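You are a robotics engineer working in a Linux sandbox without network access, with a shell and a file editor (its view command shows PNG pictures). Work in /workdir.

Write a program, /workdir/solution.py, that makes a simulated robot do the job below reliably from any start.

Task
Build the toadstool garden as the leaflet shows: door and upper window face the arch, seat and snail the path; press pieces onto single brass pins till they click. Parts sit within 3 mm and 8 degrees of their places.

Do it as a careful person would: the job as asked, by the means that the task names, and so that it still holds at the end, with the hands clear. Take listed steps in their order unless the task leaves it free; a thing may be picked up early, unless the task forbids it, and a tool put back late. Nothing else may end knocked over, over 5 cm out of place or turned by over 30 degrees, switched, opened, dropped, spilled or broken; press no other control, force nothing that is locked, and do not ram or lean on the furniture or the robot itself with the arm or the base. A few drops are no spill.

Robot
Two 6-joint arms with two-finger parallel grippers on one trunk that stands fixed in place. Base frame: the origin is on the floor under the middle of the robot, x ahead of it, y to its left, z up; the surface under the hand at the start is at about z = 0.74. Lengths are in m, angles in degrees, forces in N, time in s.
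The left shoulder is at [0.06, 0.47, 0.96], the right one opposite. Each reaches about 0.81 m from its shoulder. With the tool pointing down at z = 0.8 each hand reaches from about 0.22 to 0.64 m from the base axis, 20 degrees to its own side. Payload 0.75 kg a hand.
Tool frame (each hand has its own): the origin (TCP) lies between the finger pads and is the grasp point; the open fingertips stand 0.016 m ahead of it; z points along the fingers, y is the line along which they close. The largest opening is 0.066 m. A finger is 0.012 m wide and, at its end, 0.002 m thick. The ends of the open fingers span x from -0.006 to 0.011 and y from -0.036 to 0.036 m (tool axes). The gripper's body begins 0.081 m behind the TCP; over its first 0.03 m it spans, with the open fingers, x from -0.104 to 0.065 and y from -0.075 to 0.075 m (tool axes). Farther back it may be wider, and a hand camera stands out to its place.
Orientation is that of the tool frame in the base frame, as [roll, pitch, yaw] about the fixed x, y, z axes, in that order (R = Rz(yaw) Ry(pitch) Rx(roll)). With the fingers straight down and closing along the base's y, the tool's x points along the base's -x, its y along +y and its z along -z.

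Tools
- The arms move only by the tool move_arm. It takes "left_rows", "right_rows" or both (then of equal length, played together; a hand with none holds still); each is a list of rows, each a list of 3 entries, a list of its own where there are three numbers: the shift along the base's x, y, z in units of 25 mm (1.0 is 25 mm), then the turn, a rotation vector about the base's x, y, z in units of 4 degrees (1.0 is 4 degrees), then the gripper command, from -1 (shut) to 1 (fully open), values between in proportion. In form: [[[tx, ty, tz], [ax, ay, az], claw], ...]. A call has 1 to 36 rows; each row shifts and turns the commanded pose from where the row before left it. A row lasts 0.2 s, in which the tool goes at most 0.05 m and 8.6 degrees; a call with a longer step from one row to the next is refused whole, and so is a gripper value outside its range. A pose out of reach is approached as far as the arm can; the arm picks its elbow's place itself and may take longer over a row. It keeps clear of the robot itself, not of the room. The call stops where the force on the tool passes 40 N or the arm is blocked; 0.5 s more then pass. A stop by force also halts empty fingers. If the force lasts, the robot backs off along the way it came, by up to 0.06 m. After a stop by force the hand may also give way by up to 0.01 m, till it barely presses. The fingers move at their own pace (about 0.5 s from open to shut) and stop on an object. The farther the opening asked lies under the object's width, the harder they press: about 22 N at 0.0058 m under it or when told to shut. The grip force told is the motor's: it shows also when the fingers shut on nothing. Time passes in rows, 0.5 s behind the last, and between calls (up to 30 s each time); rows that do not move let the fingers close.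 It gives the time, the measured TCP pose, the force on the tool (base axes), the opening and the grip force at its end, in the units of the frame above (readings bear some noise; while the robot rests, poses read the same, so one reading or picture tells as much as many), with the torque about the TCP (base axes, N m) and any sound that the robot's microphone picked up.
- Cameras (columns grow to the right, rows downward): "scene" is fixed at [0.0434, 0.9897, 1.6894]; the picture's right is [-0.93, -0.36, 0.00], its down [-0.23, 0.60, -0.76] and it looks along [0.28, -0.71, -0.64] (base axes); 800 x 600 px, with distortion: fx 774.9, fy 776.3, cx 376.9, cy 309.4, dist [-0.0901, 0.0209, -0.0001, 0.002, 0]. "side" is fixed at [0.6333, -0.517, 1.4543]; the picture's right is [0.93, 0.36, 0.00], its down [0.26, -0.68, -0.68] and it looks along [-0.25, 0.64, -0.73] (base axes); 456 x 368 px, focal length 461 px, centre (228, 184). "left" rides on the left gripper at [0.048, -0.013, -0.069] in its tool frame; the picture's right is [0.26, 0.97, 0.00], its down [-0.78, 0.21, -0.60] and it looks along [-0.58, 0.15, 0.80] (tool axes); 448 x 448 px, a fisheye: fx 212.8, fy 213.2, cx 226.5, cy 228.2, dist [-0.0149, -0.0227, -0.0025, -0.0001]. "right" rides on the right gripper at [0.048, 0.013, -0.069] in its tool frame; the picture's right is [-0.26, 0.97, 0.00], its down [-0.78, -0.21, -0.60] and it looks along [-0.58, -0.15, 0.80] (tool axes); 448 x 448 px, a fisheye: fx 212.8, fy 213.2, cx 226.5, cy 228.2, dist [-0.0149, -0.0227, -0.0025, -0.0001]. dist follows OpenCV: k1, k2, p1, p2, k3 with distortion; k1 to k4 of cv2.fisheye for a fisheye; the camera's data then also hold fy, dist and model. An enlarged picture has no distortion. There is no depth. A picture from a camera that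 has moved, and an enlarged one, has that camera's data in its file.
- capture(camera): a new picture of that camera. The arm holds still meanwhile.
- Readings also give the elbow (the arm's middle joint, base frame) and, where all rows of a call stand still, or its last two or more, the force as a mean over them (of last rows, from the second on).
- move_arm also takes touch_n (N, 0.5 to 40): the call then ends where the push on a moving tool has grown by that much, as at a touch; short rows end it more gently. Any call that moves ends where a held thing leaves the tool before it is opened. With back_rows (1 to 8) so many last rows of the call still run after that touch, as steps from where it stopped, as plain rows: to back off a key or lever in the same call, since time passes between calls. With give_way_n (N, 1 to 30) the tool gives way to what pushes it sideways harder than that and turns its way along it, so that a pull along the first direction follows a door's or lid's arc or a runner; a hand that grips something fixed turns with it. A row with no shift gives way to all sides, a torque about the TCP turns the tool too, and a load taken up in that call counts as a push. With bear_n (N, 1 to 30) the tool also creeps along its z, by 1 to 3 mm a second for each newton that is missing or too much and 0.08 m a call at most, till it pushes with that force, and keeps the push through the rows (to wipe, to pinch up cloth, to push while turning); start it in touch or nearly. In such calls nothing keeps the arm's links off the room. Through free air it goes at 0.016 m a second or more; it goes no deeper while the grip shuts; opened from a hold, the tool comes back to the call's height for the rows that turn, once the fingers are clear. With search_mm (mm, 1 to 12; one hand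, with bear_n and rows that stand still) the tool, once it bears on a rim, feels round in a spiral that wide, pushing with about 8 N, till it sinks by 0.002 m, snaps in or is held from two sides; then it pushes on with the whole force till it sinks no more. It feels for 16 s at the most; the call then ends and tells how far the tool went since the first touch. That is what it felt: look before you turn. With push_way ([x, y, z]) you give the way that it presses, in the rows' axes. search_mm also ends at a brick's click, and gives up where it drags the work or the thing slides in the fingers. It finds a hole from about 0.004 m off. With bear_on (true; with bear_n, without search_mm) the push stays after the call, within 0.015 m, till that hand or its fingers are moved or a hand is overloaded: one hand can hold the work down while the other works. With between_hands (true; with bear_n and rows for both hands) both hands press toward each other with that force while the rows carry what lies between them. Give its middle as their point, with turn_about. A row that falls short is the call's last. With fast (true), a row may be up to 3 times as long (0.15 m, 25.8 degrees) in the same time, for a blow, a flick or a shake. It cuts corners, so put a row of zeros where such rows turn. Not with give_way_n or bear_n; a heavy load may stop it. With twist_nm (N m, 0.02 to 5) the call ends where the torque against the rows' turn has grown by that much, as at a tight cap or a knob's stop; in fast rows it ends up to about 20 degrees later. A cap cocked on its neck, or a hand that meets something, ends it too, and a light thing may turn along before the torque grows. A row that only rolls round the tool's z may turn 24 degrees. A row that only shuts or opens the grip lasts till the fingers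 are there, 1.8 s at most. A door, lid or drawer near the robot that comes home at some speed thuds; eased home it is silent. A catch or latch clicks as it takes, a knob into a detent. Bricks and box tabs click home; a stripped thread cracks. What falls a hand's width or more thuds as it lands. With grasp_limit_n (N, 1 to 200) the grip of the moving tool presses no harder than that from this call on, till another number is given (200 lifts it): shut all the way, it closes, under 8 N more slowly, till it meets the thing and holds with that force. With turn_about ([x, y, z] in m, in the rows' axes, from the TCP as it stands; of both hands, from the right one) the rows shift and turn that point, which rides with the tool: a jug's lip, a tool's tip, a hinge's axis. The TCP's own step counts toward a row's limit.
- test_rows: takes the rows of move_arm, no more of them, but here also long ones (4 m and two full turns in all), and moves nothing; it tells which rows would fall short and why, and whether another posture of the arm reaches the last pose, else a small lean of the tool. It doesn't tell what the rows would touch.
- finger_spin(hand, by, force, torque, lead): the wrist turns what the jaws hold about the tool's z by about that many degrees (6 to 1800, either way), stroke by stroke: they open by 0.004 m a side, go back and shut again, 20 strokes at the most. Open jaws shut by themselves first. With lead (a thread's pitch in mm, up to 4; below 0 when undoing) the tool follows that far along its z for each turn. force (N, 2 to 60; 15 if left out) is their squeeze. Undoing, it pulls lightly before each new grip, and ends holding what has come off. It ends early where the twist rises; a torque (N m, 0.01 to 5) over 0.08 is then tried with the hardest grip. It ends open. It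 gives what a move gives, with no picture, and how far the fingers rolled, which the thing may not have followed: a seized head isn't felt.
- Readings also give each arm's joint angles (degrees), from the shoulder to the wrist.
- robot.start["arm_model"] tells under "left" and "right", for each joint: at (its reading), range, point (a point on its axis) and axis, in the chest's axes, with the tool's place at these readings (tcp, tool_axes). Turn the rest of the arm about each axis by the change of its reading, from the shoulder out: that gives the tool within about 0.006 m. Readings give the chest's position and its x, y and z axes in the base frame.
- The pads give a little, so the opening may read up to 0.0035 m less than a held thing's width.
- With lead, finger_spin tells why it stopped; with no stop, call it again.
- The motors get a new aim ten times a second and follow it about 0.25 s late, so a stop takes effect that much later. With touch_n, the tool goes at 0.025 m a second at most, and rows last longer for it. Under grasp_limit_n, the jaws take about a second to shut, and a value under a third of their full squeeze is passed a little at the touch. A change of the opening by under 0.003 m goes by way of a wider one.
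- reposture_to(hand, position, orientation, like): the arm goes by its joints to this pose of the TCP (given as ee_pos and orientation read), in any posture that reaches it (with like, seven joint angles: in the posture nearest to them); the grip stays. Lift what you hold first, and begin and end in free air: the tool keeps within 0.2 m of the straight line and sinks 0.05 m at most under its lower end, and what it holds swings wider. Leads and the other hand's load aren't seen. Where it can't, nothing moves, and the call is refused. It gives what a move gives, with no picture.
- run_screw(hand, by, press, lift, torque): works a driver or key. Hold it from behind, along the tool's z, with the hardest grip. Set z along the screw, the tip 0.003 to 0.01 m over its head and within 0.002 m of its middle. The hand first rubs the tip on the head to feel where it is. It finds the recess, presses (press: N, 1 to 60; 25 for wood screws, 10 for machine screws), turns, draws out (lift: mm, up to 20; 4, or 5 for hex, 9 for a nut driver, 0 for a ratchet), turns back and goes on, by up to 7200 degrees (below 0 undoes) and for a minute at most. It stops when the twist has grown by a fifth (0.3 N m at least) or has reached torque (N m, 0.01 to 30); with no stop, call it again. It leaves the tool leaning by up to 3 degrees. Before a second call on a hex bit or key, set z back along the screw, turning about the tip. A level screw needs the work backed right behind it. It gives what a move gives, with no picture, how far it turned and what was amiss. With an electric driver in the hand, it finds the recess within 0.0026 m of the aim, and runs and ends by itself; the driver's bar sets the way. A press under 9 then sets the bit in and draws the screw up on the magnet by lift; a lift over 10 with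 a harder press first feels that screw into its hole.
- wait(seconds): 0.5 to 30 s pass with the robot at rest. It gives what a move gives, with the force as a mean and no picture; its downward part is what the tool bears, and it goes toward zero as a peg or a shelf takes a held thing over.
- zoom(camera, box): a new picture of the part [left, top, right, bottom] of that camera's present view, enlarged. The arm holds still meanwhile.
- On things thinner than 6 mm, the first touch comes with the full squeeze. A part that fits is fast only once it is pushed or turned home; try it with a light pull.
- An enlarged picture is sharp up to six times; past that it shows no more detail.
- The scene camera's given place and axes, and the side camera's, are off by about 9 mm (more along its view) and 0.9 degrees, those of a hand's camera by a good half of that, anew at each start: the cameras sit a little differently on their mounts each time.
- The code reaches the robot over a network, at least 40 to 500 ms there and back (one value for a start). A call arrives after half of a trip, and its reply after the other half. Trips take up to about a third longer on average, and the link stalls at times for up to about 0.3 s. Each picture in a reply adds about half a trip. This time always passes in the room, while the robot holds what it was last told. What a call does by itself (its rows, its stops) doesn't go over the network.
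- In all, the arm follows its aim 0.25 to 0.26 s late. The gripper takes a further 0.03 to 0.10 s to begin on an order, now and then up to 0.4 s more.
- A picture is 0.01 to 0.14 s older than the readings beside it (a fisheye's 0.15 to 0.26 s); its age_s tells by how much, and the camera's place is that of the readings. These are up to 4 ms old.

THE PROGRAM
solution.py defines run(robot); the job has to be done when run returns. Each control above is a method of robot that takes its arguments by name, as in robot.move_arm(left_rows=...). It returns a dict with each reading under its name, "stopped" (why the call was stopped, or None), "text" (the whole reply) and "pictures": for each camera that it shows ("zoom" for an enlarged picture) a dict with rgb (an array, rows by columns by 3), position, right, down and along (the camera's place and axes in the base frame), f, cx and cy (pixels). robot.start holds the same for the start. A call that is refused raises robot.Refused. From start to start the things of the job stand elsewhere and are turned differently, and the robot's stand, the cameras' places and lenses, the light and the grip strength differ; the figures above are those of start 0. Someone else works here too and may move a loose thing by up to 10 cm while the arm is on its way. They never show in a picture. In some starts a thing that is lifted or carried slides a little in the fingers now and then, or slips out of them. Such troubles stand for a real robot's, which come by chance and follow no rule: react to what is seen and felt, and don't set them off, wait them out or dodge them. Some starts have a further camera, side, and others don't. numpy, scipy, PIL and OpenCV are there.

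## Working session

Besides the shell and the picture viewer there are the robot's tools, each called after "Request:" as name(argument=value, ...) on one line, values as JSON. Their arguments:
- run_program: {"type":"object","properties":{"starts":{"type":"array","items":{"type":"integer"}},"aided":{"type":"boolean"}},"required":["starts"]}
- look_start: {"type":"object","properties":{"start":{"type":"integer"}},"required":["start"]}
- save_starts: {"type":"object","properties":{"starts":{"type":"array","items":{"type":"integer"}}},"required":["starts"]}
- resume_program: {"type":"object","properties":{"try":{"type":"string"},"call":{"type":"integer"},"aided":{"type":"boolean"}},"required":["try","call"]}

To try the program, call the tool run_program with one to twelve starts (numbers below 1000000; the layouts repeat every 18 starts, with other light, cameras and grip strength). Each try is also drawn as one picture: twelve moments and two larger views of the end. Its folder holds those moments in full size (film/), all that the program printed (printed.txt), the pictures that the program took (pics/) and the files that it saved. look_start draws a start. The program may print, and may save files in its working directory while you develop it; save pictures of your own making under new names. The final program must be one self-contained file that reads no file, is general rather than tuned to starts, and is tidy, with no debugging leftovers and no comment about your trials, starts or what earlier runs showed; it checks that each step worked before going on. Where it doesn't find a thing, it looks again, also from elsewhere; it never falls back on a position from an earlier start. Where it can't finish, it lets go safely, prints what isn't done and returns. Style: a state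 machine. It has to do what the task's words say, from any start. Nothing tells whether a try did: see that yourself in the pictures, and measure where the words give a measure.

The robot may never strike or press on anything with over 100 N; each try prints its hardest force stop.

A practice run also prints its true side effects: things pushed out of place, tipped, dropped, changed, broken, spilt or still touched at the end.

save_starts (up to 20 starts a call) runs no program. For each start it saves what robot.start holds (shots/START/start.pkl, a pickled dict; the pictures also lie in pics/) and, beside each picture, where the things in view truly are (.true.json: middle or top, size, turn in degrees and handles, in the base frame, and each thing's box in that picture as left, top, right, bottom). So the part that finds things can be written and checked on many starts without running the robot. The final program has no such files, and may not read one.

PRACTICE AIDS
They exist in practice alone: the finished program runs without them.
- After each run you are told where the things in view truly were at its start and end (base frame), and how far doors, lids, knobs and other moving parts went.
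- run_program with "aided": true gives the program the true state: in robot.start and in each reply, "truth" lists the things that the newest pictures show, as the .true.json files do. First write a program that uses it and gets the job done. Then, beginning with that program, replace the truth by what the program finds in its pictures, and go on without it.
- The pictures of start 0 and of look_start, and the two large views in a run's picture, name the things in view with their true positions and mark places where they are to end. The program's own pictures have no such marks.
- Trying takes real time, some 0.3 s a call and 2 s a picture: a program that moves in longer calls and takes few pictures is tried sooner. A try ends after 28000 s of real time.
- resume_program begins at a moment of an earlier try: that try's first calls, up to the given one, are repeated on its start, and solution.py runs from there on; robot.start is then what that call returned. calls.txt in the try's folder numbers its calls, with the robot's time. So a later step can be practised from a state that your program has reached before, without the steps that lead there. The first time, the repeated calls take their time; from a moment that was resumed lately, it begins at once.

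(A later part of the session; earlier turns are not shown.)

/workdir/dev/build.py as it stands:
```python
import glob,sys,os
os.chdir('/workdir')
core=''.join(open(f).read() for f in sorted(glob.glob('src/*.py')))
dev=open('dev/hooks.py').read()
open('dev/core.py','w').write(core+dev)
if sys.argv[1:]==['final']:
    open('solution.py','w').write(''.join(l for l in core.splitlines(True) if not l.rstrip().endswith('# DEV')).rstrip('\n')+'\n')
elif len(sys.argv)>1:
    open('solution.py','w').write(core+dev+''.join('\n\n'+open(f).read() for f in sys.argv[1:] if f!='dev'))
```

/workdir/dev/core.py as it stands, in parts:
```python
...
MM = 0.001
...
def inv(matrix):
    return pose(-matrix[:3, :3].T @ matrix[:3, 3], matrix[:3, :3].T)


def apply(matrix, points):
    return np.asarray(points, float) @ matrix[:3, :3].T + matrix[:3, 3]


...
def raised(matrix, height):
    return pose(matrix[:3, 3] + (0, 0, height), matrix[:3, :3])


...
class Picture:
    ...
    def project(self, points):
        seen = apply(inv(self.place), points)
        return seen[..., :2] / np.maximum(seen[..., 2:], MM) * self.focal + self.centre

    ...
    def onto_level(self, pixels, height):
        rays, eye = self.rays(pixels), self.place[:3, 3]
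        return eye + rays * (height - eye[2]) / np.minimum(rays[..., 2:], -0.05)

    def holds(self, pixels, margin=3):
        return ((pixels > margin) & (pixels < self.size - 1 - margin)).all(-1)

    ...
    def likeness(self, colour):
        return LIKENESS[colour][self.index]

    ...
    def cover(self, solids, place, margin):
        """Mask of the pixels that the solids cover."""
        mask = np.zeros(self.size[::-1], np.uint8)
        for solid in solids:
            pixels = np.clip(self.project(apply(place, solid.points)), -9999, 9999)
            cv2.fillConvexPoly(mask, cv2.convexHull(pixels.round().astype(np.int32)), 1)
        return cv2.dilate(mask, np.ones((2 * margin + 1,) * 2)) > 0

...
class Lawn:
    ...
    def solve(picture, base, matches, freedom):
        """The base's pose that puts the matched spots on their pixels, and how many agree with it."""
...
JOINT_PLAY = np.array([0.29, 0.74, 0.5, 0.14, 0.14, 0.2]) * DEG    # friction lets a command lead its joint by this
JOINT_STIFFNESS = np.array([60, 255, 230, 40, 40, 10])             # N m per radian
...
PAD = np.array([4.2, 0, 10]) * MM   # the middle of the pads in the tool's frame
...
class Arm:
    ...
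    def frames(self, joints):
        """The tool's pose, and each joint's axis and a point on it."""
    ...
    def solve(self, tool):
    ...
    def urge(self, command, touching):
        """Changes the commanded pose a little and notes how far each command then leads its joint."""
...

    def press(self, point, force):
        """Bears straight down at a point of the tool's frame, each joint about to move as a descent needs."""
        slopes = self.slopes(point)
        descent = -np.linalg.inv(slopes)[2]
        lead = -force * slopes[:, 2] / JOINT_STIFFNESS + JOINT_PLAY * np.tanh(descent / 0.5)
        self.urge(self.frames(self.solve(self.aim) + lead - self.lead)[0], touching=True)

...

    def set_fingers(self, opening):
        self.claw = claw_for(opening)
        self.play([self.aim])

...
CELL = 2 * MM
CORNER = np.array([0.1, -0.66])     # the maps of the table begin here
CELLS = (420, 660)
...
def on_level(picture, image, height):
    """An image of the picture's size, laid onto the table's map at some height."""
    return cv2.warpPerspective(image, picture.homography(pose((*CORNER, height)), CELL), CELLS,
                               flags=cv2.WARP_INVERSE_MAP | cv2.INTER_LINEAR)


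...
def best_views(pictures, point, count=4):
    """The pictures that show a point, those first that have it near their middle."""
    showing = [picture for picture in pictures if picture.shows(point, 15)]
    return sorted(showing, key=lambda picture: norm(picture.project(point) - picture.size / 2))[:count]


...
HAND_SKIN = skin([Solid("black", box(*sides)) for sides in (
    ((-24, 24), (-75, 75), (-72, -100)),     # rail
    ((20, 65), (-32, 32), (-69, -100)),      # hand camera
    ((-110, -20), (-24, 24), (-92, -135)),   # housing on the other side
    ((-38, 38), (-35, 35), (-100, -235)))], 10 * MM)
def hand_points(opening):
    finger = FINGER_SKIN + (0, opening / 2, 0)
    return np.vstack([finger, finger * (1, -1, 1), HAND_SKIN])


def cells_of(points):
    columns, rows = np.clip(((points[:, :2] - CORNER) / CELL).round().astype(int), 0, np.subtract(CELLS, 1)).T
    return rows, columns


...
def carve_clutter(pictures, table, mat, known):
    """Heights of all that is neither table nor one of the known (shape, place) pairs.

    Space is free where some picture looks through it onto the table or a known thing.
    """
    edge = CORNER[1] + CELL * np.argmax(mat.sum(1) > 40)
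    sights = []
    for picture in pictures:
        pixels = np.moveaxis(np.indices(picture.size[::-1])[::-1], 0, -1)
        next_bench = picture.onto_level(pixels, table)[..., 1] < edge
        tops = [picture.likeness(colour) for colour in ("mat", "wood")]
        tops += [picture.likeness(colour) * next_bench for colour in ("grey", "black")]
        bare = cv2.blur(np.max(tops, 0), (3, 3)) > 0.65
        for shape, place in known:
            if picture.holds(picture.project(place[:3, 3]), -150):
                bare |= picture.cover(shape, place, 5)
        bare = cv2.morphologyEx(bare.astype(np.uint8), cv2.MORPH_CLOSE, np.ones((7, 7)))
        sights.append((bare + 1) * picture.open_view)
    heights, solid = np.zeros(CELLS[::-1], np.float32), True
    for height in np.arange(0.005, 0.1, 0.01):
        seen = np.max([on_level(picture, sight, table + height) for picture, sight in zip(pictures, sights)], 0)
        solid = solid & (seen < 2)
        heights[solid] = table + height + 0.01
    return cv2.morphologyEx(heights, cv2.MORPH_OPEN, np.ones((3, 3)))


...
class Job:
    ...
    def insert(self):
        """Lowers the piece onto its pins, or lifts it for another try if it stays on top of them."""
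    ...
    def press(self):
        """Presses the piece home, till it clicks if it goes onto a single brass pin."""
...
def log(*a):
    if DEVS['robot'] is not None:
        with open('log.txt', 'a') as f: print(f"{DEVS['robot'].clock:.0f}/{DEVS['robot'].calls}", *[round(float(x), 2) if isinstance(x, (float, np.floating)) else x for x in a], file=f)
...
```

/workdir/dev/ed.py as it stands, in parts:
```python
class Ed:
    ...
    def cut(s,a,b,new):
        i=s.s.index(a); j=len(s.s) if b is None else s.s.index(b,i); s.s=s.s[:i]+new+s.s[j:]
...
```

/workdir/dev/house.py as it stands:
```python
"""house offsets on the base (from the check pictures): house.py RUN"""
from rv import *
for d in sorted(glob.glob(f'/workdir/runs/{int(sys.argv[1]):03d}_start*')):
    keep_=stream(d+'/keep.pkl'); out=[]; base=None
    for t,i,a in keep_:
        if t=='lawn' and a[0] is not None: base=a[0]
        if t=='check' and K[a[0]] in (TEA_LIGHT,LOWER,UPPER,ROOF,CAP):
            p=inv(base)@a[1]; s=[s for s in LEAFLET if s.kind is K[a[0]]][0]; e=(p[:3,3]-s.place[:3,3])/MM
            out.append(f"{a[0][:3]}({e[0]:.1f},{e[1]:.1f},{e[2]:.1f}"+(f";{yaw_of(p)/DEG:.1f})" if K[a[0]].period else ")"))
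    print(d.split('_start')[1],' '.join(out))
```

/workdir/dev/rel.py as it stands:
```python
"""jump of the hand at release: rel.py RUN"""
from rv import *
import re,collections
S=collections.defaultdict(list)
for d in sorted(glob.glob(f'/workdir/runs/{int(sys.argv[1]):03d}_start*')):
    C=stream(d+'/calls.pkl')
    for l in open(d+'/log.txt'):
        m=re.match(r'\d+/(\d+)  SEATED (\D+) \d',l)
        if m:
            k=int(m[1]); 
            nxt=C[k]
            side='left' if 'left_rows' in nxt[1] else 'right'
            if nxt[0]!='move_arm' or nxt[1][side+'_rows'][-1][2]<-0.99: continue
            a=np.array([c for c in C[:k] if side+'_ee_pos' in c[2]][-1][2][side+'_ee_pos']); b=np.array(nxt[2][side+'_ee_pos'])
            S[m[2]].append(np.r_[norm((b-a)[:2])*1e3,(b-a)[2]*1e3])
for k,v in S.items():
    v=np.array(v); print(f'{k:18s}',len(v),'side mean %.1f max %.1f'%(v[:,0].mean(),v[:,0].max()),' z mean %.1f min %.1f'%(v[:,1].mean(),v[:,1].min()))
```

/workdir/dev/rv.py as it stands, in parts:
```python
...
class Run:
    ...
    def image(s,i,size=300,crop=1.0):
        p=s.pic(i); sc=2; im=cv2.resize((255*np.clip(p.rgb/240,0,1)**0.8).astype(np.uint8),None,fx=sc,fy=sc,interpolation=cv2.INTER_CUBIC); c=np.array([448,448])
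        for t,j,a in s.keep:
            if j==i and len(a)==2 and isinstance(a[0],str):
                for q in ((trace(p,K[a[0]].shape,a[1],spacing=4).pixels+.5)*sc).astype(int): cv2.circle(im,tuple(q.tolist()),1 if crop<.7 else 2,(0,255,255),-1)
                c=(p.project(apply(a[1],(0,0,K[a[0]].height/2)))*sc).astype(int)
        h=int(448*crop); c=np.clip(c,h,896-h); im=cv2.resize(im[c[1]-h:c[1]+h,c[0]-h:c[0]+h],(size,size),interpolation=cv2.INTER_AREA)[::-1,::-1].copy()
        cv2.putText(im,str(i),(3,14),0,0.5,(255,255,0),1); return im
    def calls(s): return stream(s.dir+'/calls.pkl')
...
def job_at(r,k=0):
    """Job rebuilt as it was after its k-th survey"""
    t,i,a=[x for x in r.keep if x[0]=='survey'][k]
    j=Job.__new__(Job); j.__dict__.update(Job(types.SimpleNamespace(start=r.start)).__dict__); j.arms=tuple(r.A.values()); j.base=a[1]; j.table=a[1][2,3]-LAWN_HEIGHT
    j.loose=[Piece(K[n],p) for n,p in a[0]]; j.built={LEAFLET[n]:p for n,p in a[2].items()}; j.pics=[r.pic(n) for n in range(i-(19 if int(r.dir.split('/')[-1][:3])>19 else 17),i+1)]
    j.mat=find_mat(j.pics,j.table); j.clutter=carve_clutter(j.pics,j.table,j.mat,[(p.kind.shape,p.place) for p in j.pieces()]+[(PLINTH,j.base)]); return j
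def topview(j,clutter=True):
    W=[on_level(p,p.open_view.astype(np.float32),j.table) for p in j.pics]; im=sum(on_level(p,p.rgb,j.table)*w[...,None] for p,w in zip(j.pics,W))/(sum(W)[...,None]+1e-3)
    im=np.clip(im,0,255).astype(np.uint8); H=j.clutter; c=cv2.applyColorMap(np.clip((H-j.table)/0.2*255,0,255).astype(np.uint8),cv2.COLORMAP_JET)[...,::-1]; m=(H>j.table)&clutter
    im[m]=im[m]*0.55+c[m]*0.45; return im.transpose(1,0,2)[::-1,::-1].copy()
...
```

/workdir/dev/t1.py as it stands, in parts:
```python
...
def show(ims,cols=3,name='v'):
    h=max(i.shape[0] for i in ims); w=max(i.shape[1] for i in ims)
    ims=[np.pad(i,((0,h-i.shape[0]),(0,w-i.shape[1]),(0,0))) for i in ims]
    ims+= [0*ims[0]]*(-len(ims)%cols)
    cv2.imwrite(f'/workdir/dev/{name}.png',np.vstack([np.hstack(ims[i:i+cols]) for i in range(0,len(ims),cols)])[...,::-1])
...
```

```bash
cd /workdir; grep -n -B22 -m1 "TROUBLE" runs/023_start64/log.txt | grep -v steer | cut -c1-200; grep "survey" runs/023_start64/log.txt | cut -c1-330
```

```text
113-255/144   in [0.1 0.6 1.8 0.1 0.  0. ] False
114-256/145   press 2 [ 0.1 -0.1  0.4  0.1  0.  -0. ] False
115-257/147    shot 50
116-257/147   held 0.73 108 [-0.1 -0.   0.1  0.1 -0.1  0.1] 10.1
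117-257/147   lawn [ 0.   0.   0.2  0.   0.  -0.1]
118-257/147  SEATED fence 0 [ 0.3  0.4  0.3  0.3 -0.1 -0.1] False
119-261/149   left [-0.4 -0.7 -0.8 -0.2 -0.1  0.5]
120-261/150    shot 51
121-261/150   lawn [-0.4 -0.2 -0.3 -0.   0.1 -0. ]
122-261/150  CHECK fence 0.98 [ 0.2  0.2  0.4 -0.1  0.2 -0. ]
123-261/150 ITEM fence (55, -71, 0, 0) from [ 325.3 -269.8] right [ 0.  0. 17.] tilt 0.0 cost 1.24
124-266/153    shot 52
125-266/153   look 0.92 [-0.5 -0.1 -0.2  0.  -0.  -0.6]
131-271/158   down [ 0.5  1.  -0.2 -0.5  0.5  0.4]
132-272/159   shut 46.1 47.6 [ 1.7  1.5  0.3 -0.4  0.5  0.3]
133-275/161    ! stopped in row 5 (right hand): the held thing left the tool; the commanded pose is now the measured one ['stopped in row 5 (right hand): the held thing left the tool; the commanded po
134:275/161 TROUBLE the arm was stopped: stopped in row 5 (right hand): the held thing left the tool; the commanded pose is now the measured one
183/89 survey 19 [('roof', 591, 143, 1), ('uppe', 486, 119, -98), ('lowe', 393, 122, -83), ('tea ', 331, -67, 3), ('tree', 350, -156, 4), ('tree', 460, -306, -1), ('smal', 294, 158, -1), ('well', 280, 56, -1), ('seat', 599, -342, 129), ('purp', 296, -195, -1), ('yell', 278, -139, -7), ('oran', 332, -334, -5), ('snai', 300, 0, 14
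346/203 survey 16 [('roof', 591, 143, 1), ('uppe', 486, 119, -98), ('lowe', 393, 122, -83), ('tea ', 331, -67, 3), ('tree', 350, -156, 4), ('tree', 460, -306, -1), ('smal', 294, 158, -1), ('well', 280, 56, -1), ('seat', 599, -342, 129), ('purp', 296, -195, -1), ('yell', 278, -139, -7), ('oran', 332, -334, -5), ('snai', 300, 0, 1
422/244 survey 16 [('roof', 591, 143, 1), ('uppe', 486, 119, -98), ('lowe', 393, 122, -83), ('tea ', 331, -67, 3), ('tree', 350, -156, 4), ('tree', 460, -306, -1), ('smal', 294, 158, -1), ('well', 280, 56, -1), ('seat', 599, -342, 129), ('purp', 296, -195, -1), ('yell', 278, -139, -7), ('oran', 332, -334, -5), ('snai', 300, 0, 1
582/363 survey 14 [('roof', 591, 143, 1), ('uppe', 486, 119, -98), ('lowe', 393, 122, -83), ('tea ', 331, -67, 3), ('tree', 350, -156, 4), ('tree', 460, -306, -1), ('smal', 294, 158, -1), ('well', 280, 56, -1), ('seat', 599, -342, 129), ('purp', 296, -195, -1), ('yell', 278, -139, -7), ('oran', 332, -334, -5), ('snai', 300, 0, 1
660/404 survey 14 [('roof', 591, 143, 1), ('uppe', 486, 119, -98), ('lowe', 393, 122, -83), ('tea ', 331, -67, 3), ('tree', 350, -156, 4), ('tree', 460, -306, -1), ('smal', 294, 158, -1), ('well', 280, 56, -1), ('seat', 599, -342, 129), ('purp', 296, -195, -1), ('yell', 278, -139, -7), ('oran', 332, -334, -5), ('snai', 300, 0, 1
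737/445 survey 14 [('roof', 591, 143, 1), ('uppe', 486, 119, -98), ('lowe', 393, 122, -83), ('tea ', 331, -67, 3), ('tree', 350, -156, 4), ('tree', 460, -306, -1), ('smal', 294, 158, -1), ('well', 280, 56, -1), ('seat', 599, -342, 129), ('purp', 296, -195, -1), ('yell', 278, -139, -7), ('oran', 332, -334, -5), ('snai', 300, 0, 1
811/486 survey 14 [('roof', 591, 143, 1), ('uppe', 486, 119, -98), ('lowe', 393, 122, -83), ('tea ', 331, -67, 3), ('tree', 350, -156, 4), ('tree', 460, -306, -1), ('smal', 294, 158, -1), ('well', 280, 56, -1), ('seat', 599, -342, 129), ('purp', 296, -195, -1), ('yell', 278, -139, -7), ('oran', 332, -334, -5), ('snai', 300, 0, 1
```

```bash
cd /workdir; python dev/sm.py 023 2>&1 | sed 's/(under 0\.[0-2][^)]*)//g' | cut -c1-330; cd dev; python rel.py 23 | awk '{print $1,$2,$(NF-7),$(NF-5),$(NF-2),$NF}' | tr '\n' ';'; echo; python house.py 23
```

```text
64: S19 fen fen fen{stopped in row 5 (right hand): the held thing left the tool; the comma} !275/161 the arm was stopped: stopped in row 5 (right hand): the held!{None ['heard: thud']} S16 S16 fen arc !513/321 no way was found to fetch the fence! S14 S14 !660/404 no way was found to fetch the fence! S14 !737/445 no way was found
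65: S19 fen fen fenfR fen arcf sna> sna sea> sea lam(held 0.61 3.3 0.7) wel ora pur{None ['heard: pop']}R yel{None ['heard: pop']}R tea tre tre low upp roo sma
66: S19 fen fen fen fen> fen arc sna sea lam wel orafR pur yel tea> tea(look 0.02) !676/538 the tea light is not where it was! S7 tea tre tre low upp !928/747 the hand does not get down to the upper storey! S3 upp> upp roo(under 0.97 [-1.9, 0.5, -0.2]) sma(under 0.81 [-1.9, 0.7, -0.6])
67: S19 fen fen fen fen arc sna sea> sea lam wel ora pur yel tea tre tre(held 0.34 0.7 0.7)(held 0.32 0.1 0.1) low upp> upp roo(under 0.31 [-1.3, 0.6, 0.0]) sma
68: S19 fen fen fen fen arc snafR sea lam wel ora pur yel tea tre tre(held 0.44 0.2 0.3) low upp roo sma(under 0.8 [-1.5, -1.8, 0.3])
69: S19 fen fen fenp fen> fen arc sna sea lam wel ora pur yel> yel teaR tre tre low upp roo sma(under 0.84 [-2.5, 1.2, -0.4])
70: S19 fen fen fen fen> fen arc sna sea>(look 0.11) !422/296 the seat is not where it was! S13 sea> sea lam !587/412 the fingers missed the lamp! S12 lam wel> wel ora purf yel teap tre tre low(held 0.85 0.1 154.3) upp roo(under 0.31 [0.4, -0.5, 0.0]) sma
72: S19 fen fen fen fen> fen arc sna sea> sea lam wel ora(look 0.01) !659/438 the orange toadstool is not where it was! S10 ora pur yel tea tre tre low upp roo sma
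74: S19 fen fen fen fen> fen arc sna(held 0.76 3.7 2.7) sea> sea lam wel ora pur> pur pur yel tea tre tre(held 0.43 0.0 0.1)fR low upp roo sma
fence 35 0.8 2.3 0.1 -3.4;arch 9 0.6 1.0 0.1 -1.6;snail 8 0.9 1.7 -0.1 -1.9;seat 8 0.7 1.4 -0.5 -3.3;lamp 8 0.5 1.3 0.1 -0.1;well 8 0.6 1.1 -0.0 -0.2;orange toadstool 0.5 0.9 -0.5 -2.0;purple toadstool 0.7 1.8 0.9 0.0;yellow toadstool 0.9 1.4 0.3 0.0;tea light 0.6 1.3 -0.3 -1.8;tree 16 0.6 1.7 0.1 -0.3;lower storey 0.9 1.6 0.2 -0.9;roof 1 0.5 0.5 0.1 0.1;small cap 0.5 1.2 0.2 -0.4;upper storey 1.3 1.3 0.9 0.9;
64 
65 tea(0.2,-0.2,0.0) low(0.5,0.5,1.0;0.2) upp(0.2,-0.2,-0.7;0.7) roo(-0.8,-0.5,-0.2) sma(1.0,1.6,-0.5)
66 tea(0.2,-0.1,0.3) low(-0.2,0.2,0.8;0.6) upp(-0.2,-0.4,-0.6;0.4) roo(0.4,-0.6,-0.5) sma(0.3,-0.8,-0.1)
67 tea(-0.5,0.6,0.5) low(-0.0,0.3,0.9;-0.1) upp(-0.3,-0.8,-0.6;0.5) roo(0.5,0.8,-0.4) sma(0.5,0.2,-0.5)
68 tea(-0.7,0.4,0.7) low(0.4,0.5,0.8;-1.3) upp(0.0,-0.4,-0.5;0.2) roo(1.2,-0.6,-0.4) sma(0.7,0.3,-0.5)
69 tea(0.7,0.6,0.5) low(0.3,0.7,0.7;-0.8) upp(-1.3,0.4,-0.7;1.3) roo(0.8,-0.2,-0.5) sma(-0.2,-1.4,-0.5)
70 tea(0.4,0.7,0.5) low(0.5,0.1,0.7;0.6) upp(0.7,0.9,-0.6;1.0) roo(-0.2,-0.7,-0.4) sma(-0.5,-0.9,-0.7)
72 tea(0.9,0.4,0.2) low(0.5,0.0,0.8;0.6) upp(0.4,-1.0,-0.7;0.6) roo(0.3,-0.9,-0.4) sma(0.5,-0.4,-0.0)
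74 tea(-0.4,0.3,0.5) low(0.7,0.7,1.0;-0.1) upp(-0.3,0.7,-0.6;1.7) roo(1.2,0.6,-0.3) sma(0.5,-0.5,-0.5)
```

```bash
cd /workdir/dev; cat > /tmp/a.py <<'E'
import sys; sys.path.insert(0,'/workdir/dev')
from rv import *
r=Run(23,64); C=r.calls()
for i in range(157,164):
    n,kw,rep=C[i]
    rows=kw.get('right_rows') or kw.get('left_rows')
    print(i+1,n,rep['clock'],rows and (np.round([x[0] for x in rows],2)*25)[:6].round(0).tolist(), rep.get('right_ee_pos'),rep.get('right_opening'),rep.get('right_grip_force'),rep.get('right_ft_force'), [l for l in rep['text'].split('\n') if 'heard' in l])
    if i>159: print('   ',[(t['centre'],t['tilt']) for t in rep.get('truth') or [] if 'fence' in t['name']])
E
python /tmp/a.py; ls ../runs/023_start64/film | head -20; grep -n "left the tool\|thud" ../runs/0{18,19,20,22,23}_*/log.txt | grep -v "TROUBLE" | cut -c1-150
```

```text
158 move_arm 270.7 [[5.0, 4.0, 0.0]] [0.3242, -0.2729, 0.7662] 0.0571 0.0 [-5.0, -2.4, 2.3] []
159 move_arm 272.2 [[0.0, 0.0, 0.0]] [0.3253, -0.2726, 0.7665] 0.0461 33.0 [-4.3, -1.4, 2.1] []
160 move_arm 273.5 [[4.0, 3.0, 15.0], [-0.0, -0.0, 6.0], [0.0, 0.0, 0.0]] [0.3268, -0.2732, 0.7798] 0.0461 32.8 [-1.2, -0.8, -4.5] []
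161 move_arm 275.1 [[2.0, -1.0, 24.0], [-1.0, -0.0, 24.0], [-1.0, -0.0, 24.0], [-0.0, -0.0, -0.0], [13.0, 19.0, -6.0], [16.0, 19.0, 2.0]] [0.3311, -0.2696, 0.8459] 0.0 25.8 [-0.2, 1.0, 2.4] []
    [([0.411, -0.033, 0.773], 0), ([0.446, -0.194, 0.773], 0), ([0.176, -0.309, 0.179], 156), ([0.605, -0.162, 0.755], 0)]
162 move_arm 276.2 [[0.0, 0.0, 0.0], [0.0, 0.0, 0.0]] [0.3311, -0.2696, 0.8454] 0.0 25.2 [-0.5, 0.4, 1.8] ['heard: thud']
    [([0.411, -0.033, 0.773], 0), ([0.446, -0.194, 0.773], 0), ([0.003, -0.572, 0.006], 91), ([0.605, -0.162, 0.755], 0)]
163 move_arm 279.5 [[1.0, 1.0, 4.0], [2.0, -16.0, 22.0], [-1.0, -15.0, 16.0], [-2.0, -15.0, 15.0], [-4.0, -15.0, 14.0], [-5.0, -15.0, 13.0]] [0.2874, -0.395, 0.9721] 0.066 0.1 [4.6, 3.7, 0.6] []
    [([0.411, -0.033, 0.773], 0), ([0.446, -0.194, 0.773], 0), ([0.003, -0.572, 0.006], 91), ([0.605, -0.162, 0.755], 0)]
00_0s.png
01_27s.png
02_68s.png
03_99s.png
04_155s.png
05_196s.png
06_275s.png
07_343s.png
08_479s.png
09_592s.png
10_773s.png
11_820s.png
../runs/019_start48/log.txt:187:397/208    ! None ['heard: thud']
../runs/019_start48/log.txt:188:399/209    ! None ['heard: thud']
../runs/019_start50/log.txt:617:801/617    ! stopped in row 5 (right hand): the held thing left the tool; the commanded pose is now the measured one [
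../runs/020_start48/log.txt:799:1222/743    ! stopped in row 9 (left hand): the held thing left the tool; the commanded pose is now the measured one [
../runs/020_start50/log.txt:594:679/555    ! stopped in row 5 (right hand): the held thing left the tool; the commanded pose is now the measured one [
../runs/020_start52/log.txt:724:911/687    ! stopped in row 9 (left hand): the held thing left the tool; the commanded pose is now the measured one ['
../runs/020_start56/log.txt:637:992/617    ! stopped in row 3 (left hand): the held thing left the tool; the commanded pose is now the measured one ['
../runs/022_start55/log.txt:649:775/628    ! stopped in row 4 (left hand): the held thing left the tool; the commanded pose is now the measured one ['
../runs/022_start59/log.txt:670:774/636    ! stopped in row 4 (right hand): the held thing left the tool; the commanded pose is now the measured one [
../runs/022_start61/log.txt:566:768/532    ! stopped in row 4 (left hand): the held thing left the tool; the commanded pose is now the measured one ['
../runs/023_start64/log.txt:133:275/161    ! stopped in row 5 (right hand): the held thing left the tool; the commanded pose is now the measured one [
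../runs/023_start64/log.txt:135:276/162    ! None ['heard: thud']Traceback (most recent call last):
  File "/tmp/a.py", line 7, in <module>
    print(i+1,n,rep['clock'],rows and (np.round([x[0] for x in rows],2)*25)[:6].round(0).tolist(), rep.get('right_ee_pos'),rep.get('right_opening'),rep.get('right_grip_force'),rep.get('right_ft_force'), [l for l in rep['text'].split('\n') if 'heard' in l])
                ~~~^^^^^^^^^
KeyError: 'clock'
```

View /workdir/runs/023_start64/film.png

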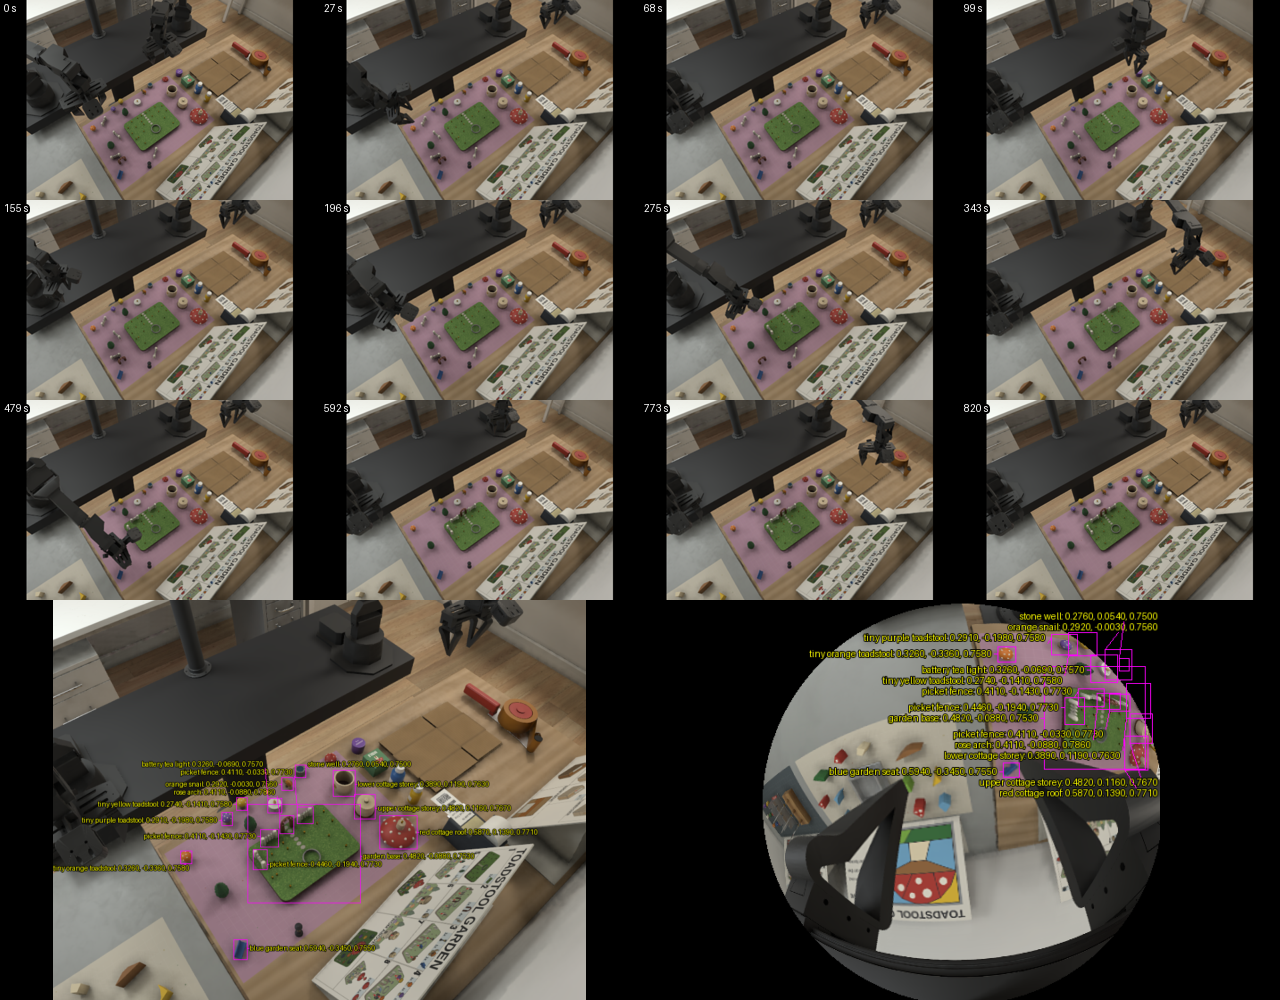

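```bash
cd /workdir; for s in 019_start50:617 020_start50:594 020_start48:799 020_start52:724; do f=runs/${s%:*}/log.txt; n=${s#*:}; head -$n $f | grep "ITEM\|shut\|left the\|SEATED" | tail -3 | cut -c1-130; echo; done; cd dev; cat > /tmp/a.py <<'E'
import sys; sys.path.insert(0,'/workdir/dev')
from rv import *
import collections
cnt=collections.Counter()
for d in sorted(glob.glob('/workdir/runs/0[12][0-9]_start*')):
    if not os.path.exists(d+'/log.txt'): continue
    if int(d.split('/')[-1][:3])<18: continue
    for l in open(d+'/log.txt'):
        m=re.search(r'ITEM (fence|arch|seat|snail) .* (left|right) (\[.*\]) tilt',l)
        if m: cnt[m[1],re.sub(r'\s+',' ',m[3])]+=1
for k,v in sorted(cnt.items()): print(k,v)
for n,st,k in ((19,50,617),(20,48,743),(20,52,687)):
    C=Run(n,st).calls(); nm,kw,rep=C[k-1]; rows=kw.get('right_rows') or kw.get('left_rows'); side='right' if 'right_rows' in kw else 'left'
    print(n,st,(np.cumsum([x[0] for x in rows],0)*25)[:10].round(0).astype(int).tolist(),rep[side+'_ee_pos'],C[k-2][2][side+'_ee_pos'],rep[side+'_opening'])
E
python /tmp/a.py
```

```text
780/596   shut 34.8 36.8 [ 1.   0.   0.2 -0.4  0.5 -0.3]
798/615  SEATED tea light 0 [ 0.9  0.7  0.5  0.3 -0.2 -0.5] False
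801/617    ! stopped in row 5 (right hand): the held thing left the tool; the commanded pose is now the measured one ['stopped in 

661/538   shut 35.1 36.8 [-0.4 -0.5 -1.2 -0.3  0.7 -0.5]
676/553  SEATED tea light 0 [-0.7  0.2  0.8  0.1 -0.4 -0.2] False
679/555    ! stopped in row 5 (right hand): the held thing left the tool; the commanded pose is now the measured one ['stopped in 

1202/731 ITEM roof (0, 32, 84, 0) from [642.3 172.1] left [ 0.  0. 45.] tilt 46.0 cost 2.83
1217/741   shut 19.8 20.0 [ 0.2  0.5 -0.1 -0.1 -0.2 -0.7]
1222/743    ! stopped in row 9 (left hand): the held thing left the tool; the commanded pose is now the measured one ['stopped in 

897/676 ITEM lower storey (0, 32, 0, 0) from [404.7 215.8] left [ 0.  0. 39.] tilt 30.0 cost 1.95
908/685   shut 54.4 56.0 [-1.1  0.1 -0.8  0.2  0.4 -0.2]
911/687    ! stopped in row 9 (left hand): the held thing left the tool; the commanded pose is now the measured one ['stopped in r

('arch', '[ 0. 0. 28.]') 5
('arch', '[-14. 0. 24.]') 9
('arch', '[14. 0. 22.]') 3
('arch', '[14. 0. 24.]') 28
('fence', '[ 0. 0. 17.]') 72
('fence', '[-18. 0. 17.]') 66
('fence', '[18. 0. 17.]') 65
('seat', '[ 0. 0. 15.5]') 39
('seat', '[ 0. 0. 15.]') 20
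('seat', '[ 0. 3. 16.]') 9
('snail', '[ 2.9 0. 22. ]') 8
('snail', '[ 3. 0. 22.]') 38
('snail', '[-4. 0. 22.]') 3
19 50 [[5, 4, 29], [7, 5, 40], [7, 5, 49], [6, 5, 57], [6, 5, 66], [6, 5, 66]] [0.5155, -0.0885, 0.8032] [0.5144, -0.0888, 0.7768] 0.042
20 48 [[-5, 0, 15], [-3, -2, 41], [-3, -3, 65], [-5, -3, 86], [-6, -4, 108], [-7, -4, 129], [-7, -4, 129], [-19, -42, 113], [-33, -79, 113], [-49, -114, 113]] [0.6353, 0.1706, 0.9308] [0.6365, 0.1761, 0.7971] 0.0
20 52 [[1, -1, 26], [1, 0, 49], [1, 1, 72], [1, 2, 95], [1, 2, 95], [15, -19, 88], [30, -39, 92], [44, -58, 95], [57, -77, 97], [69, -96, 99]] [0.4305, 0.1701, 0.8951] [0.3994, 0.2085, 0.8014] 0.0
```

```bash
cd /workdir/runs; grep -B9 -A3 -m1 "heard: pop" 023_start65/log.txt | cut -c1-120 | sed 's/  */ /g'; echo; grep -B9 "TROUBLE the hand" 023_start66/log.txt | cut -c1-120| sed 's/  */ /g'; echo;  grep -B12 "TROUBLE the fingers" 023_start70/log.txt | cut -c1-120| sed 's/  */ /g'; grep "survey" 023_start70/log.txt | grep -o "'lamp'[^)]*"; grep -A1 "ITEM purple" 023_start74/log.txt | grep ITEM | cut -c1-130; grep -A4 "ITEM purple" 023_start74/log.txt | grep look
```

```text
745/529 over [-0.4 0.3 6.8 0.4 0.4 0.2]
746/530 steer [ 0.4 -0.3 1.2] [ 3.4 -1.6 -0.5] -> [0.4 0. 0.7] [-0.4 -0.5 -0.3]
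747/531 steer [ 0.4 0. -0.8] [-1. 0.1 -3.8] -> [-0.1 0.5 -0.8] [-0.3 -0.4 -0.3]
748/532 steer [-0.1 0.5 -2.8] [-2.5 4. -3. ] -> [ 0.6 -0.2 0.2] [-0.2 -0.2 -0.5]
749/533 steer [ 0. 0. -3.3] [ 1.4 -0.5 -3.9] -> [-0.8 0.4 -2.8] [ 0.2 0.2 -0. ]
749/533 in [ 0.2 -0.2 3.8 0. -0. 0.5] False
750/534 press 4 [-0.7 0.4 1.3 -0. -0.1 0.6] False
750/535 ! None ['heard: snap']
750/535 press 7 [-0.2 0.1 0.2 -0.1 -0.4 0.6] True
752/536 ! None ['heard: pop']
752/537 shot 97
752/537 held 0.69 136 [ 0. -0. -0.2 0.1 0.1 0. ] 25.8
752/537 lawn [-0.1 0.1 0.1 -0. 0. 0.1]

922/740 shot 141
922/740 look 0.97 [ 0.2 0.4 0.2 0. -0. 0.3]
923/741 steer [ -2.1 -0.5 -10. ] [ -6.8 1. -14.6] -> [ 2.9 -0.7 1.4] [-0.3 1.2 0.2]
924/742 steer [ 2.9 -0.7 -10. ] [ 6.6 -1.8 -6.1] -> [1.1 0.8 0.3] [-0.3 0.5 0.4]
924/743 steer [ 1.1 0.8 -10. ] [ -0.6 6.6 -14.6] -> [ 0.1 2.9 -5.3] [0.3 1.1 1. ]
925/744 steer [ 0.1 2.9 -8.2] [ 1.6 2.3 -6.7] -> [-3.3 4.9 -9.2] [0.8 1.8 1. ]
926/745 steer [-3.3 4.9 -2. ] [-4. 4.8 8.7] -> [ 1.6 1.5 -1.3] [0.6 1.2 1. ]
927/746 steer [ 1.6 1.5 -8.3] [ 4.3 0.7 -16.5] -> [ -5.4 4.6 -10. ] [1.3 2.7 1.4]
928/747 steer [-5.4 4.6 -2. ] [-5.9 4.4 8.5] -> [-0.1 0.8 -1.9] [1.1 2.2 1.4]
928/747 TROUBLE the hand does not get down to the upper storey

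578/401 steer [ -5.2 -1.9 -10. ] [-11.4 -1.4 -14.4] -> [-0.4 -0.3 0.1] [0.7 0.3 0.4]
578/402 steer [ -0.4 -0.3 -10. ] [ 3.2 -2.8 -3.5] -> [0.5 0.4 0.3] [0.1 0.2 0.7]
579/403 steer [ 0.5 0.4 -10. ] [ -2.5 -0.1 -11.4] -> [ 0.1 1. -2.7] [0.3 0.1 0.4]
580/404 steer [ 0.1 1. -10. ] [ 5.6 4.7 -13. ] -> [ 0.5 -0.6 -0.3] [0.8 0.2 0.9]
581/405 steer [ 0.5 -0.6 -10. ] [ 0.6 -4.3 -4. ] -> [-0.4 -0.2 0.9] [0.1 0.1 0.9]
582/406 steer [-0.4 -0.2 -8.9] [ 0.4 2.2 -12.7] -> [ 0.1 0.5 -0.3] [0.6 0.1 0.9]
582/407 steer [ 0.1 0.5 -4.6] [-1. -0.1 -4.5] -> [-0.3 -0.6 0.9] [ 0.4 -0. 0.8]
583/408 steer [-0.3 -0.6 -1.7] [-4.5 -5.1 3.2] -> [-2.3 1.4 -2.9] [0.3 0.1 0.4]
584/409 steer [-2.3 1.4 -2. ] [5.9 1. 8.4] -> [-1.2 1.3 -3.5] [-0.2 -0. 0.8]
585/410 steer [-1.2 1.3 -3.2] [-0.8 2.6 -1.4] -> [ 0.3 -0.9 2.4] [-0.4 -0.3 0.8]
585/410 down [-0.2 0.8 -1.1 0.4 0.3 -0.8]
586/411 shut 16.3 11.8 [ 0.3 2.2 -4.1 0.3 0.3 -0.5]
587/412 TROUBLE the fingers missed the lamp
'lamp', 285, -214, -7
'lamp', 285, -214, -7
'lamp', 285, -215, -7
672/472 ITEM purple toadstool aside [350. -15.] from [ 492.5 -199.5] right [ 0.  0. 24.] tilt 10.0 cost 1.59
704/496 ITEM purple toadstool (-70, -36, 0, 0) from [350.  -14.9] left [ 0.  0. 24.] tilt 20.0 cost 1.48
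710/499 ITEM purple toadstool (-70, -36, 0, 0) from [353.3 -19. ] left [ 0.  0. 24.] tilt 20.0 cost 1.48
677/475   look 0.91 [ 0.1  0.3 -0.5 -0.  -0.   0. ]
710/499   look 0.97 [ 3.3 -4.2 -0.7  0.   0.  -0. ]
712/501   look 0.95 [ 0.3 -0.6  0.5  0.   0.  -0. ]
```

```bash
cd /workdir/dev; grep "ITEM upper" ../runs/023_start66/log.txt | cut -c1-140; cat > /tmp/a.py <<'E'
import sys; sys.path.insert(0,'/workdir/dev')
from rv import *
r=Run(23,66); C=r.calls()
j=job_at(r,1); im=topview(j)
x=r.shots[141]; look=[a for t,i,a in r.keep if t=='look' and i==141][0][1]
tool=raised(x['tool'],-0.025); P=apply(tool,hand_points(x['opening']))
rows,cols=cells_of(P); H,W=im.shape[:2]
for p,ro,co in zip(P,rows,cols):
    h=p[2]-j.table
    if h<0.13: im[H-1-co,W-1-ro]=(255,255,0) if h<0.1 else (0,255,255)
print('lowest body', (apply(tool,HAND_SKIN)[:,2].min()-j.table)/MM, 'tool',tool[:3,3], x['opening'])
for k in (740,744,746): print([(t['centre'],t['tilt']) for t in C[k][2].get('truth') or [] if 'upper' in t['name']], C[k][2].get('left_ft_force'),C[k][2].get('left_elbow'))
im=cv2.resize(im[60:400,60:400],(560,560))
show([im,r.image(141,560)],2)
E
python /tmp/a.py
```

```text
916/737 ITEM upper storey (0, 32, 40, 0) from [537.9 190.6] left [ 0.  0. 37.] tilt 40.0 cost 2.92
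999/790 ITEM upper storey aside [370. -40.] from [538.1 191. ] left [ 0.  0. 37.] tilt 20.0 cost 1.59
1033/817 ITEM upper storey (0, 32, 40, 0) from [370.8 -40.9] right [ 0.  0. 37.] tilt 30.0 cost 1.08
lowest body 75.63758711017232 tool [0.54 0.19 0.8 ] 0.0575
[([0.539, 0.192, 0.767], 0)] [2.0, -0.2, 2.9] [0.29, 0.3958, 1.1478]
[([0.539, 0.192, 0.767], 0)] [6.2, -4.8, 6.8] [0.2969, 0.3938, 1.1372]
[([0.539, 0.192, 0.767], 0)] [3.8, -5.4, 13.5] [0.297, 0.3951, 1.1379]
```

View /workdir/dev/v.png

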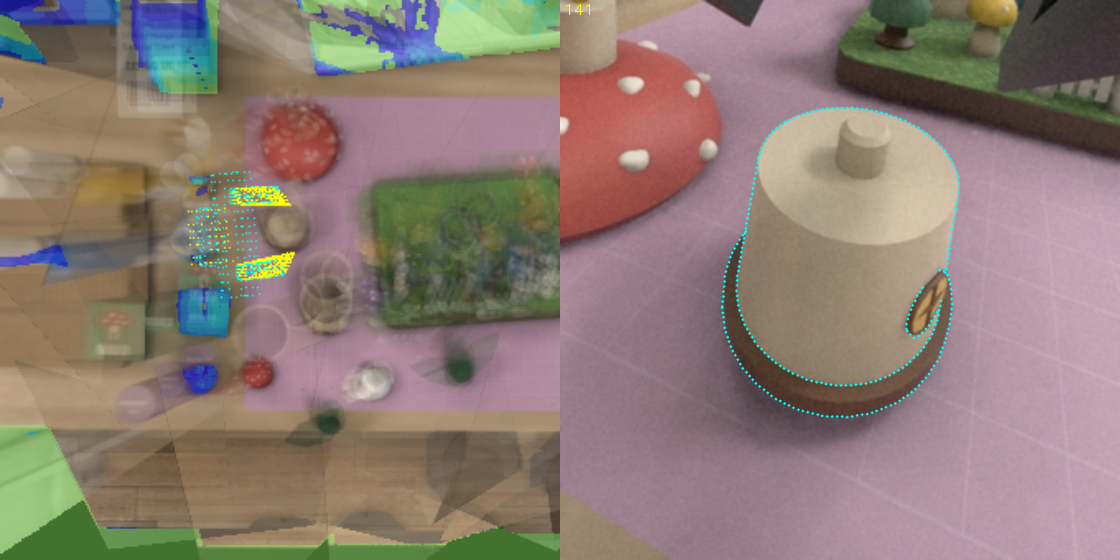

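```bash
cd /workdir/dev; cat > /tmp/a.py <<'E'
import sys; sys.path.insert(0,'/workdir/dev')
from rv import *
r=Run(23,66); j=job_at(r,1); pt=np.array([0.53,0.29,j.table+0.03])
ims=[]
for p in best_views(j.pics,pt,4):
    im=np.clip(p.rgb,0,255).astype(np.uint8)
    bare=cv2.blur(np.max([p.likeness(c) for c in('mat','wood')],0),(3,3))>0.65
    b=im.copy(); b[bare]=b[bare]//2+np.array([0,110,0],np.uint8)
    ims.append(cv2.resize(np.vstack([im[::-1,::-1],b[::-1,::-1]]),(340,680),interpolation=cv2.INTER_AREA))
show(ims,4)
E
python /tmp/a.py
```

```text
(no output)
```

View /workdir/dev/v.png

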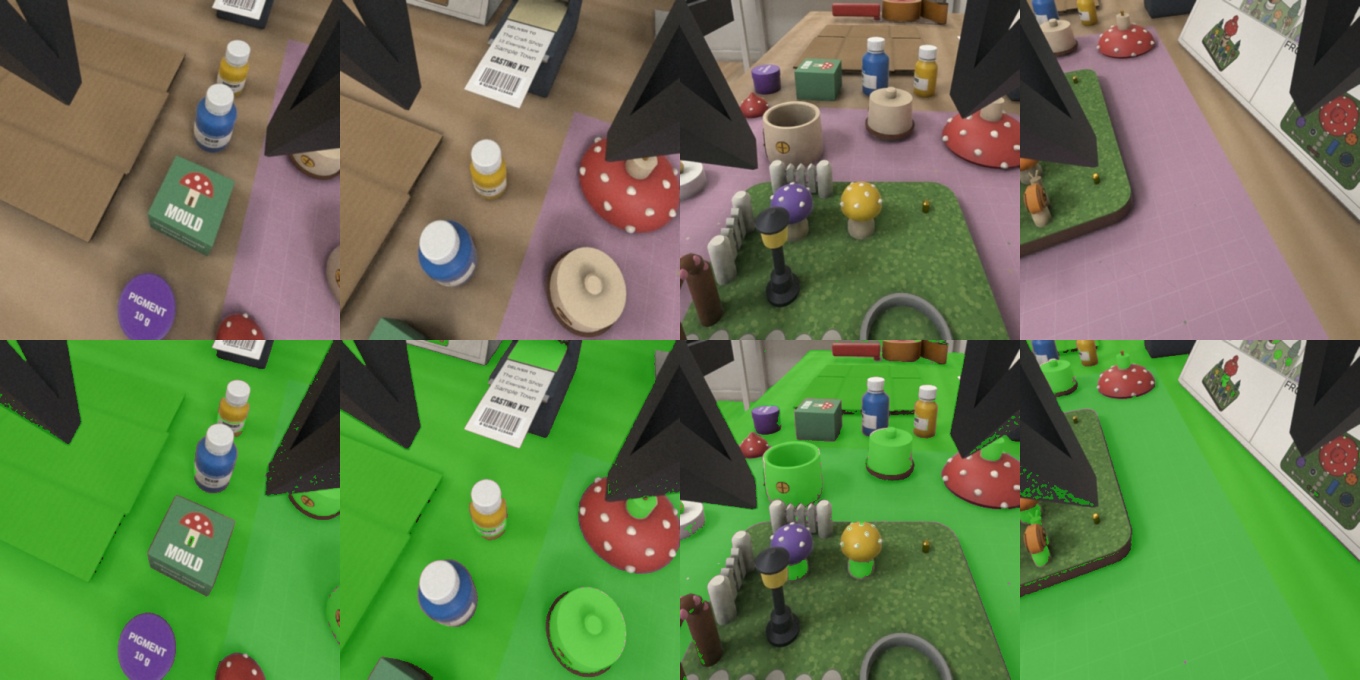

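```bash
cd /workdir; cp dev/core.py /tmp/core_old.py; python - <<'E'
import sys; sys.path.insert(0,'dev')
from ed import Ed
with Ed('src/i_room.py') as e:
    e.cut('''    Space is free where some picture looks''','''    return cv2.morphologyEx(heights, cv2.MORPH_OPEN''','''    Space is free where some picture looks through it onto the table, or into a known thing up to its far side.
    """
    edge = CORNER[1] + CELL * np.argmax(mat.sum(1) > 40)
    cells = CORNER + CELL * np.moveaxis(np.indices(CELLS[::-1])[::-1], 0, -1)
    levels = table + np.arange(0.005, 0.1, 0.01)
    free = np.zeros((len(levels), *CELLS[::-1]), bool)
    for picture in pictures:
        eye, pixels = picture.place[:2, 3], np.moveaxis(np.indices(picture.size[::-1])[::-1], 0, -1)
        next_bench = picture.onto_level(pixels, table)[..., 1] < edge
        tops = [picture.likeness(colour) for colour in ("mat", "wood")]
        tops += [picture.likeness(colour) * next_bench for colour in ("grey", "black")]
        sight = (cv2.blur(np.max(tops, 0), (3, 3)) > 0.65).astype(np.float32)
        far_sides = [max(norm(apply(place, solid.points)[:, :2] - eye, axis=1).max() for solid in shape) + 0.012
                     for shape, place in known]
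        for far_side, (shape, place) in sorted(zip(far_sides, known), key=lambda pair: -pair[0]):
            if picture.holds(picture.project(place[:3, 3]), -150):
                sight[picture.cover(shape, place, 5)] = far_side
        sight = cv2.morphologyEx(sight, cv2.MORPH_CLOSE, np.ones((7, 7))) * picture.open_view
        free |= np.array([on_level(picture, sight, level) for level in levels]) > norm(cells - eye, axis=2)
    solid = np.cumprod(~free, 0, np.uint8)
    heights = (solid[0] * (table + 0.005 + 0.01 * solid.sum(0))).astype(np.float32)
''')
with Ed('src/g_arm.py') as e:
    e.cut('''    def press(self, point, force):''','''    def set_fingers''','''    def press(self, point, force, readiness=1.0):
        """Bears straight down at a point of the tool's frame, each joint about to move as a descent needs."""
        slopes = self.slopes(point)
        descent = -np.linalg.inv(slopes)[2]
        lead = -force * slopes[:, 2] / JOINT_STIFFNESS + readiness * JOINT_PLAY * np.tanh(descent / 0.5)
        self.urge(self.frames(self.solve(self.aim) + lead - self.lead)[0], touching=True)

    def ease(self):
        """Stops pressing, so that the hand stays where it is when the fingers open."""
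        self.press(PAD, 0, readiness=0.5)

''')
E
sed -n '/^def carve_clutter/,/^class Room/p' src/i_room.py | tail -9; cat dev/ed.py | head -20; python dev/build.py dev; cd dev; cat > /tmp/a.py <<'E'
import sys,time; sys.path.insert(0,'/workdir/dev')
from rv import *
ims=[]
for n,st,k in ((23,66,1),(23,66,0),(23,64,0),(23,70,1)):
    t=time.time(); r=Run(n,st); j=job_at(r,k); ims.append(topview(j)[40:400,40:620]); print(time.time()-t)
show(ims,2)
E
python /tmp/a.py
```

```text
                sight[picture.cover(shape, place, 5)] = far_side
        sight = cv2.morphologyEx(sight, cv2.MORPH_CLOSE, np.ones((7, 7))) * picture.open_view
        free |= np.array([on_level(picture, sight, level) for level in levels]) > norm(cells - eye, axis=2)
    solid = np.cumprod(~free, 0, np.uint8)
    heights = (solid[0] * (table + 0.005 + 0.01 * solid.sum(0))).astype(np.float32)
    return cv2.morphologyEx(heights, cv2.MORPH_OPEN, np.ones((3, 3)))


class Room:
class Ed:
    def __init__(s,p): s.p='/workdir/'+p; s.s=open(s.p).read()
    def __enter__(s): return s
    def __call__(s,a,b):
        assert s.s.count(a)==1,(s.s.count(a),a); s.s=s.s.replace(a,b)
    def cut(s,a,b,new):
        i=s.s.index(a); j=len(s.s) if b is None else s.s.index(b,i); s.s=s.s[:i]+new+s.s[j:]
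    def __exit__(s,t,*a):
        if t is None: open(s.p,'w').write(s.s)
1.6067256927490234
1.1855440139770508
1.5993726253509521
1.6081252098083496
```

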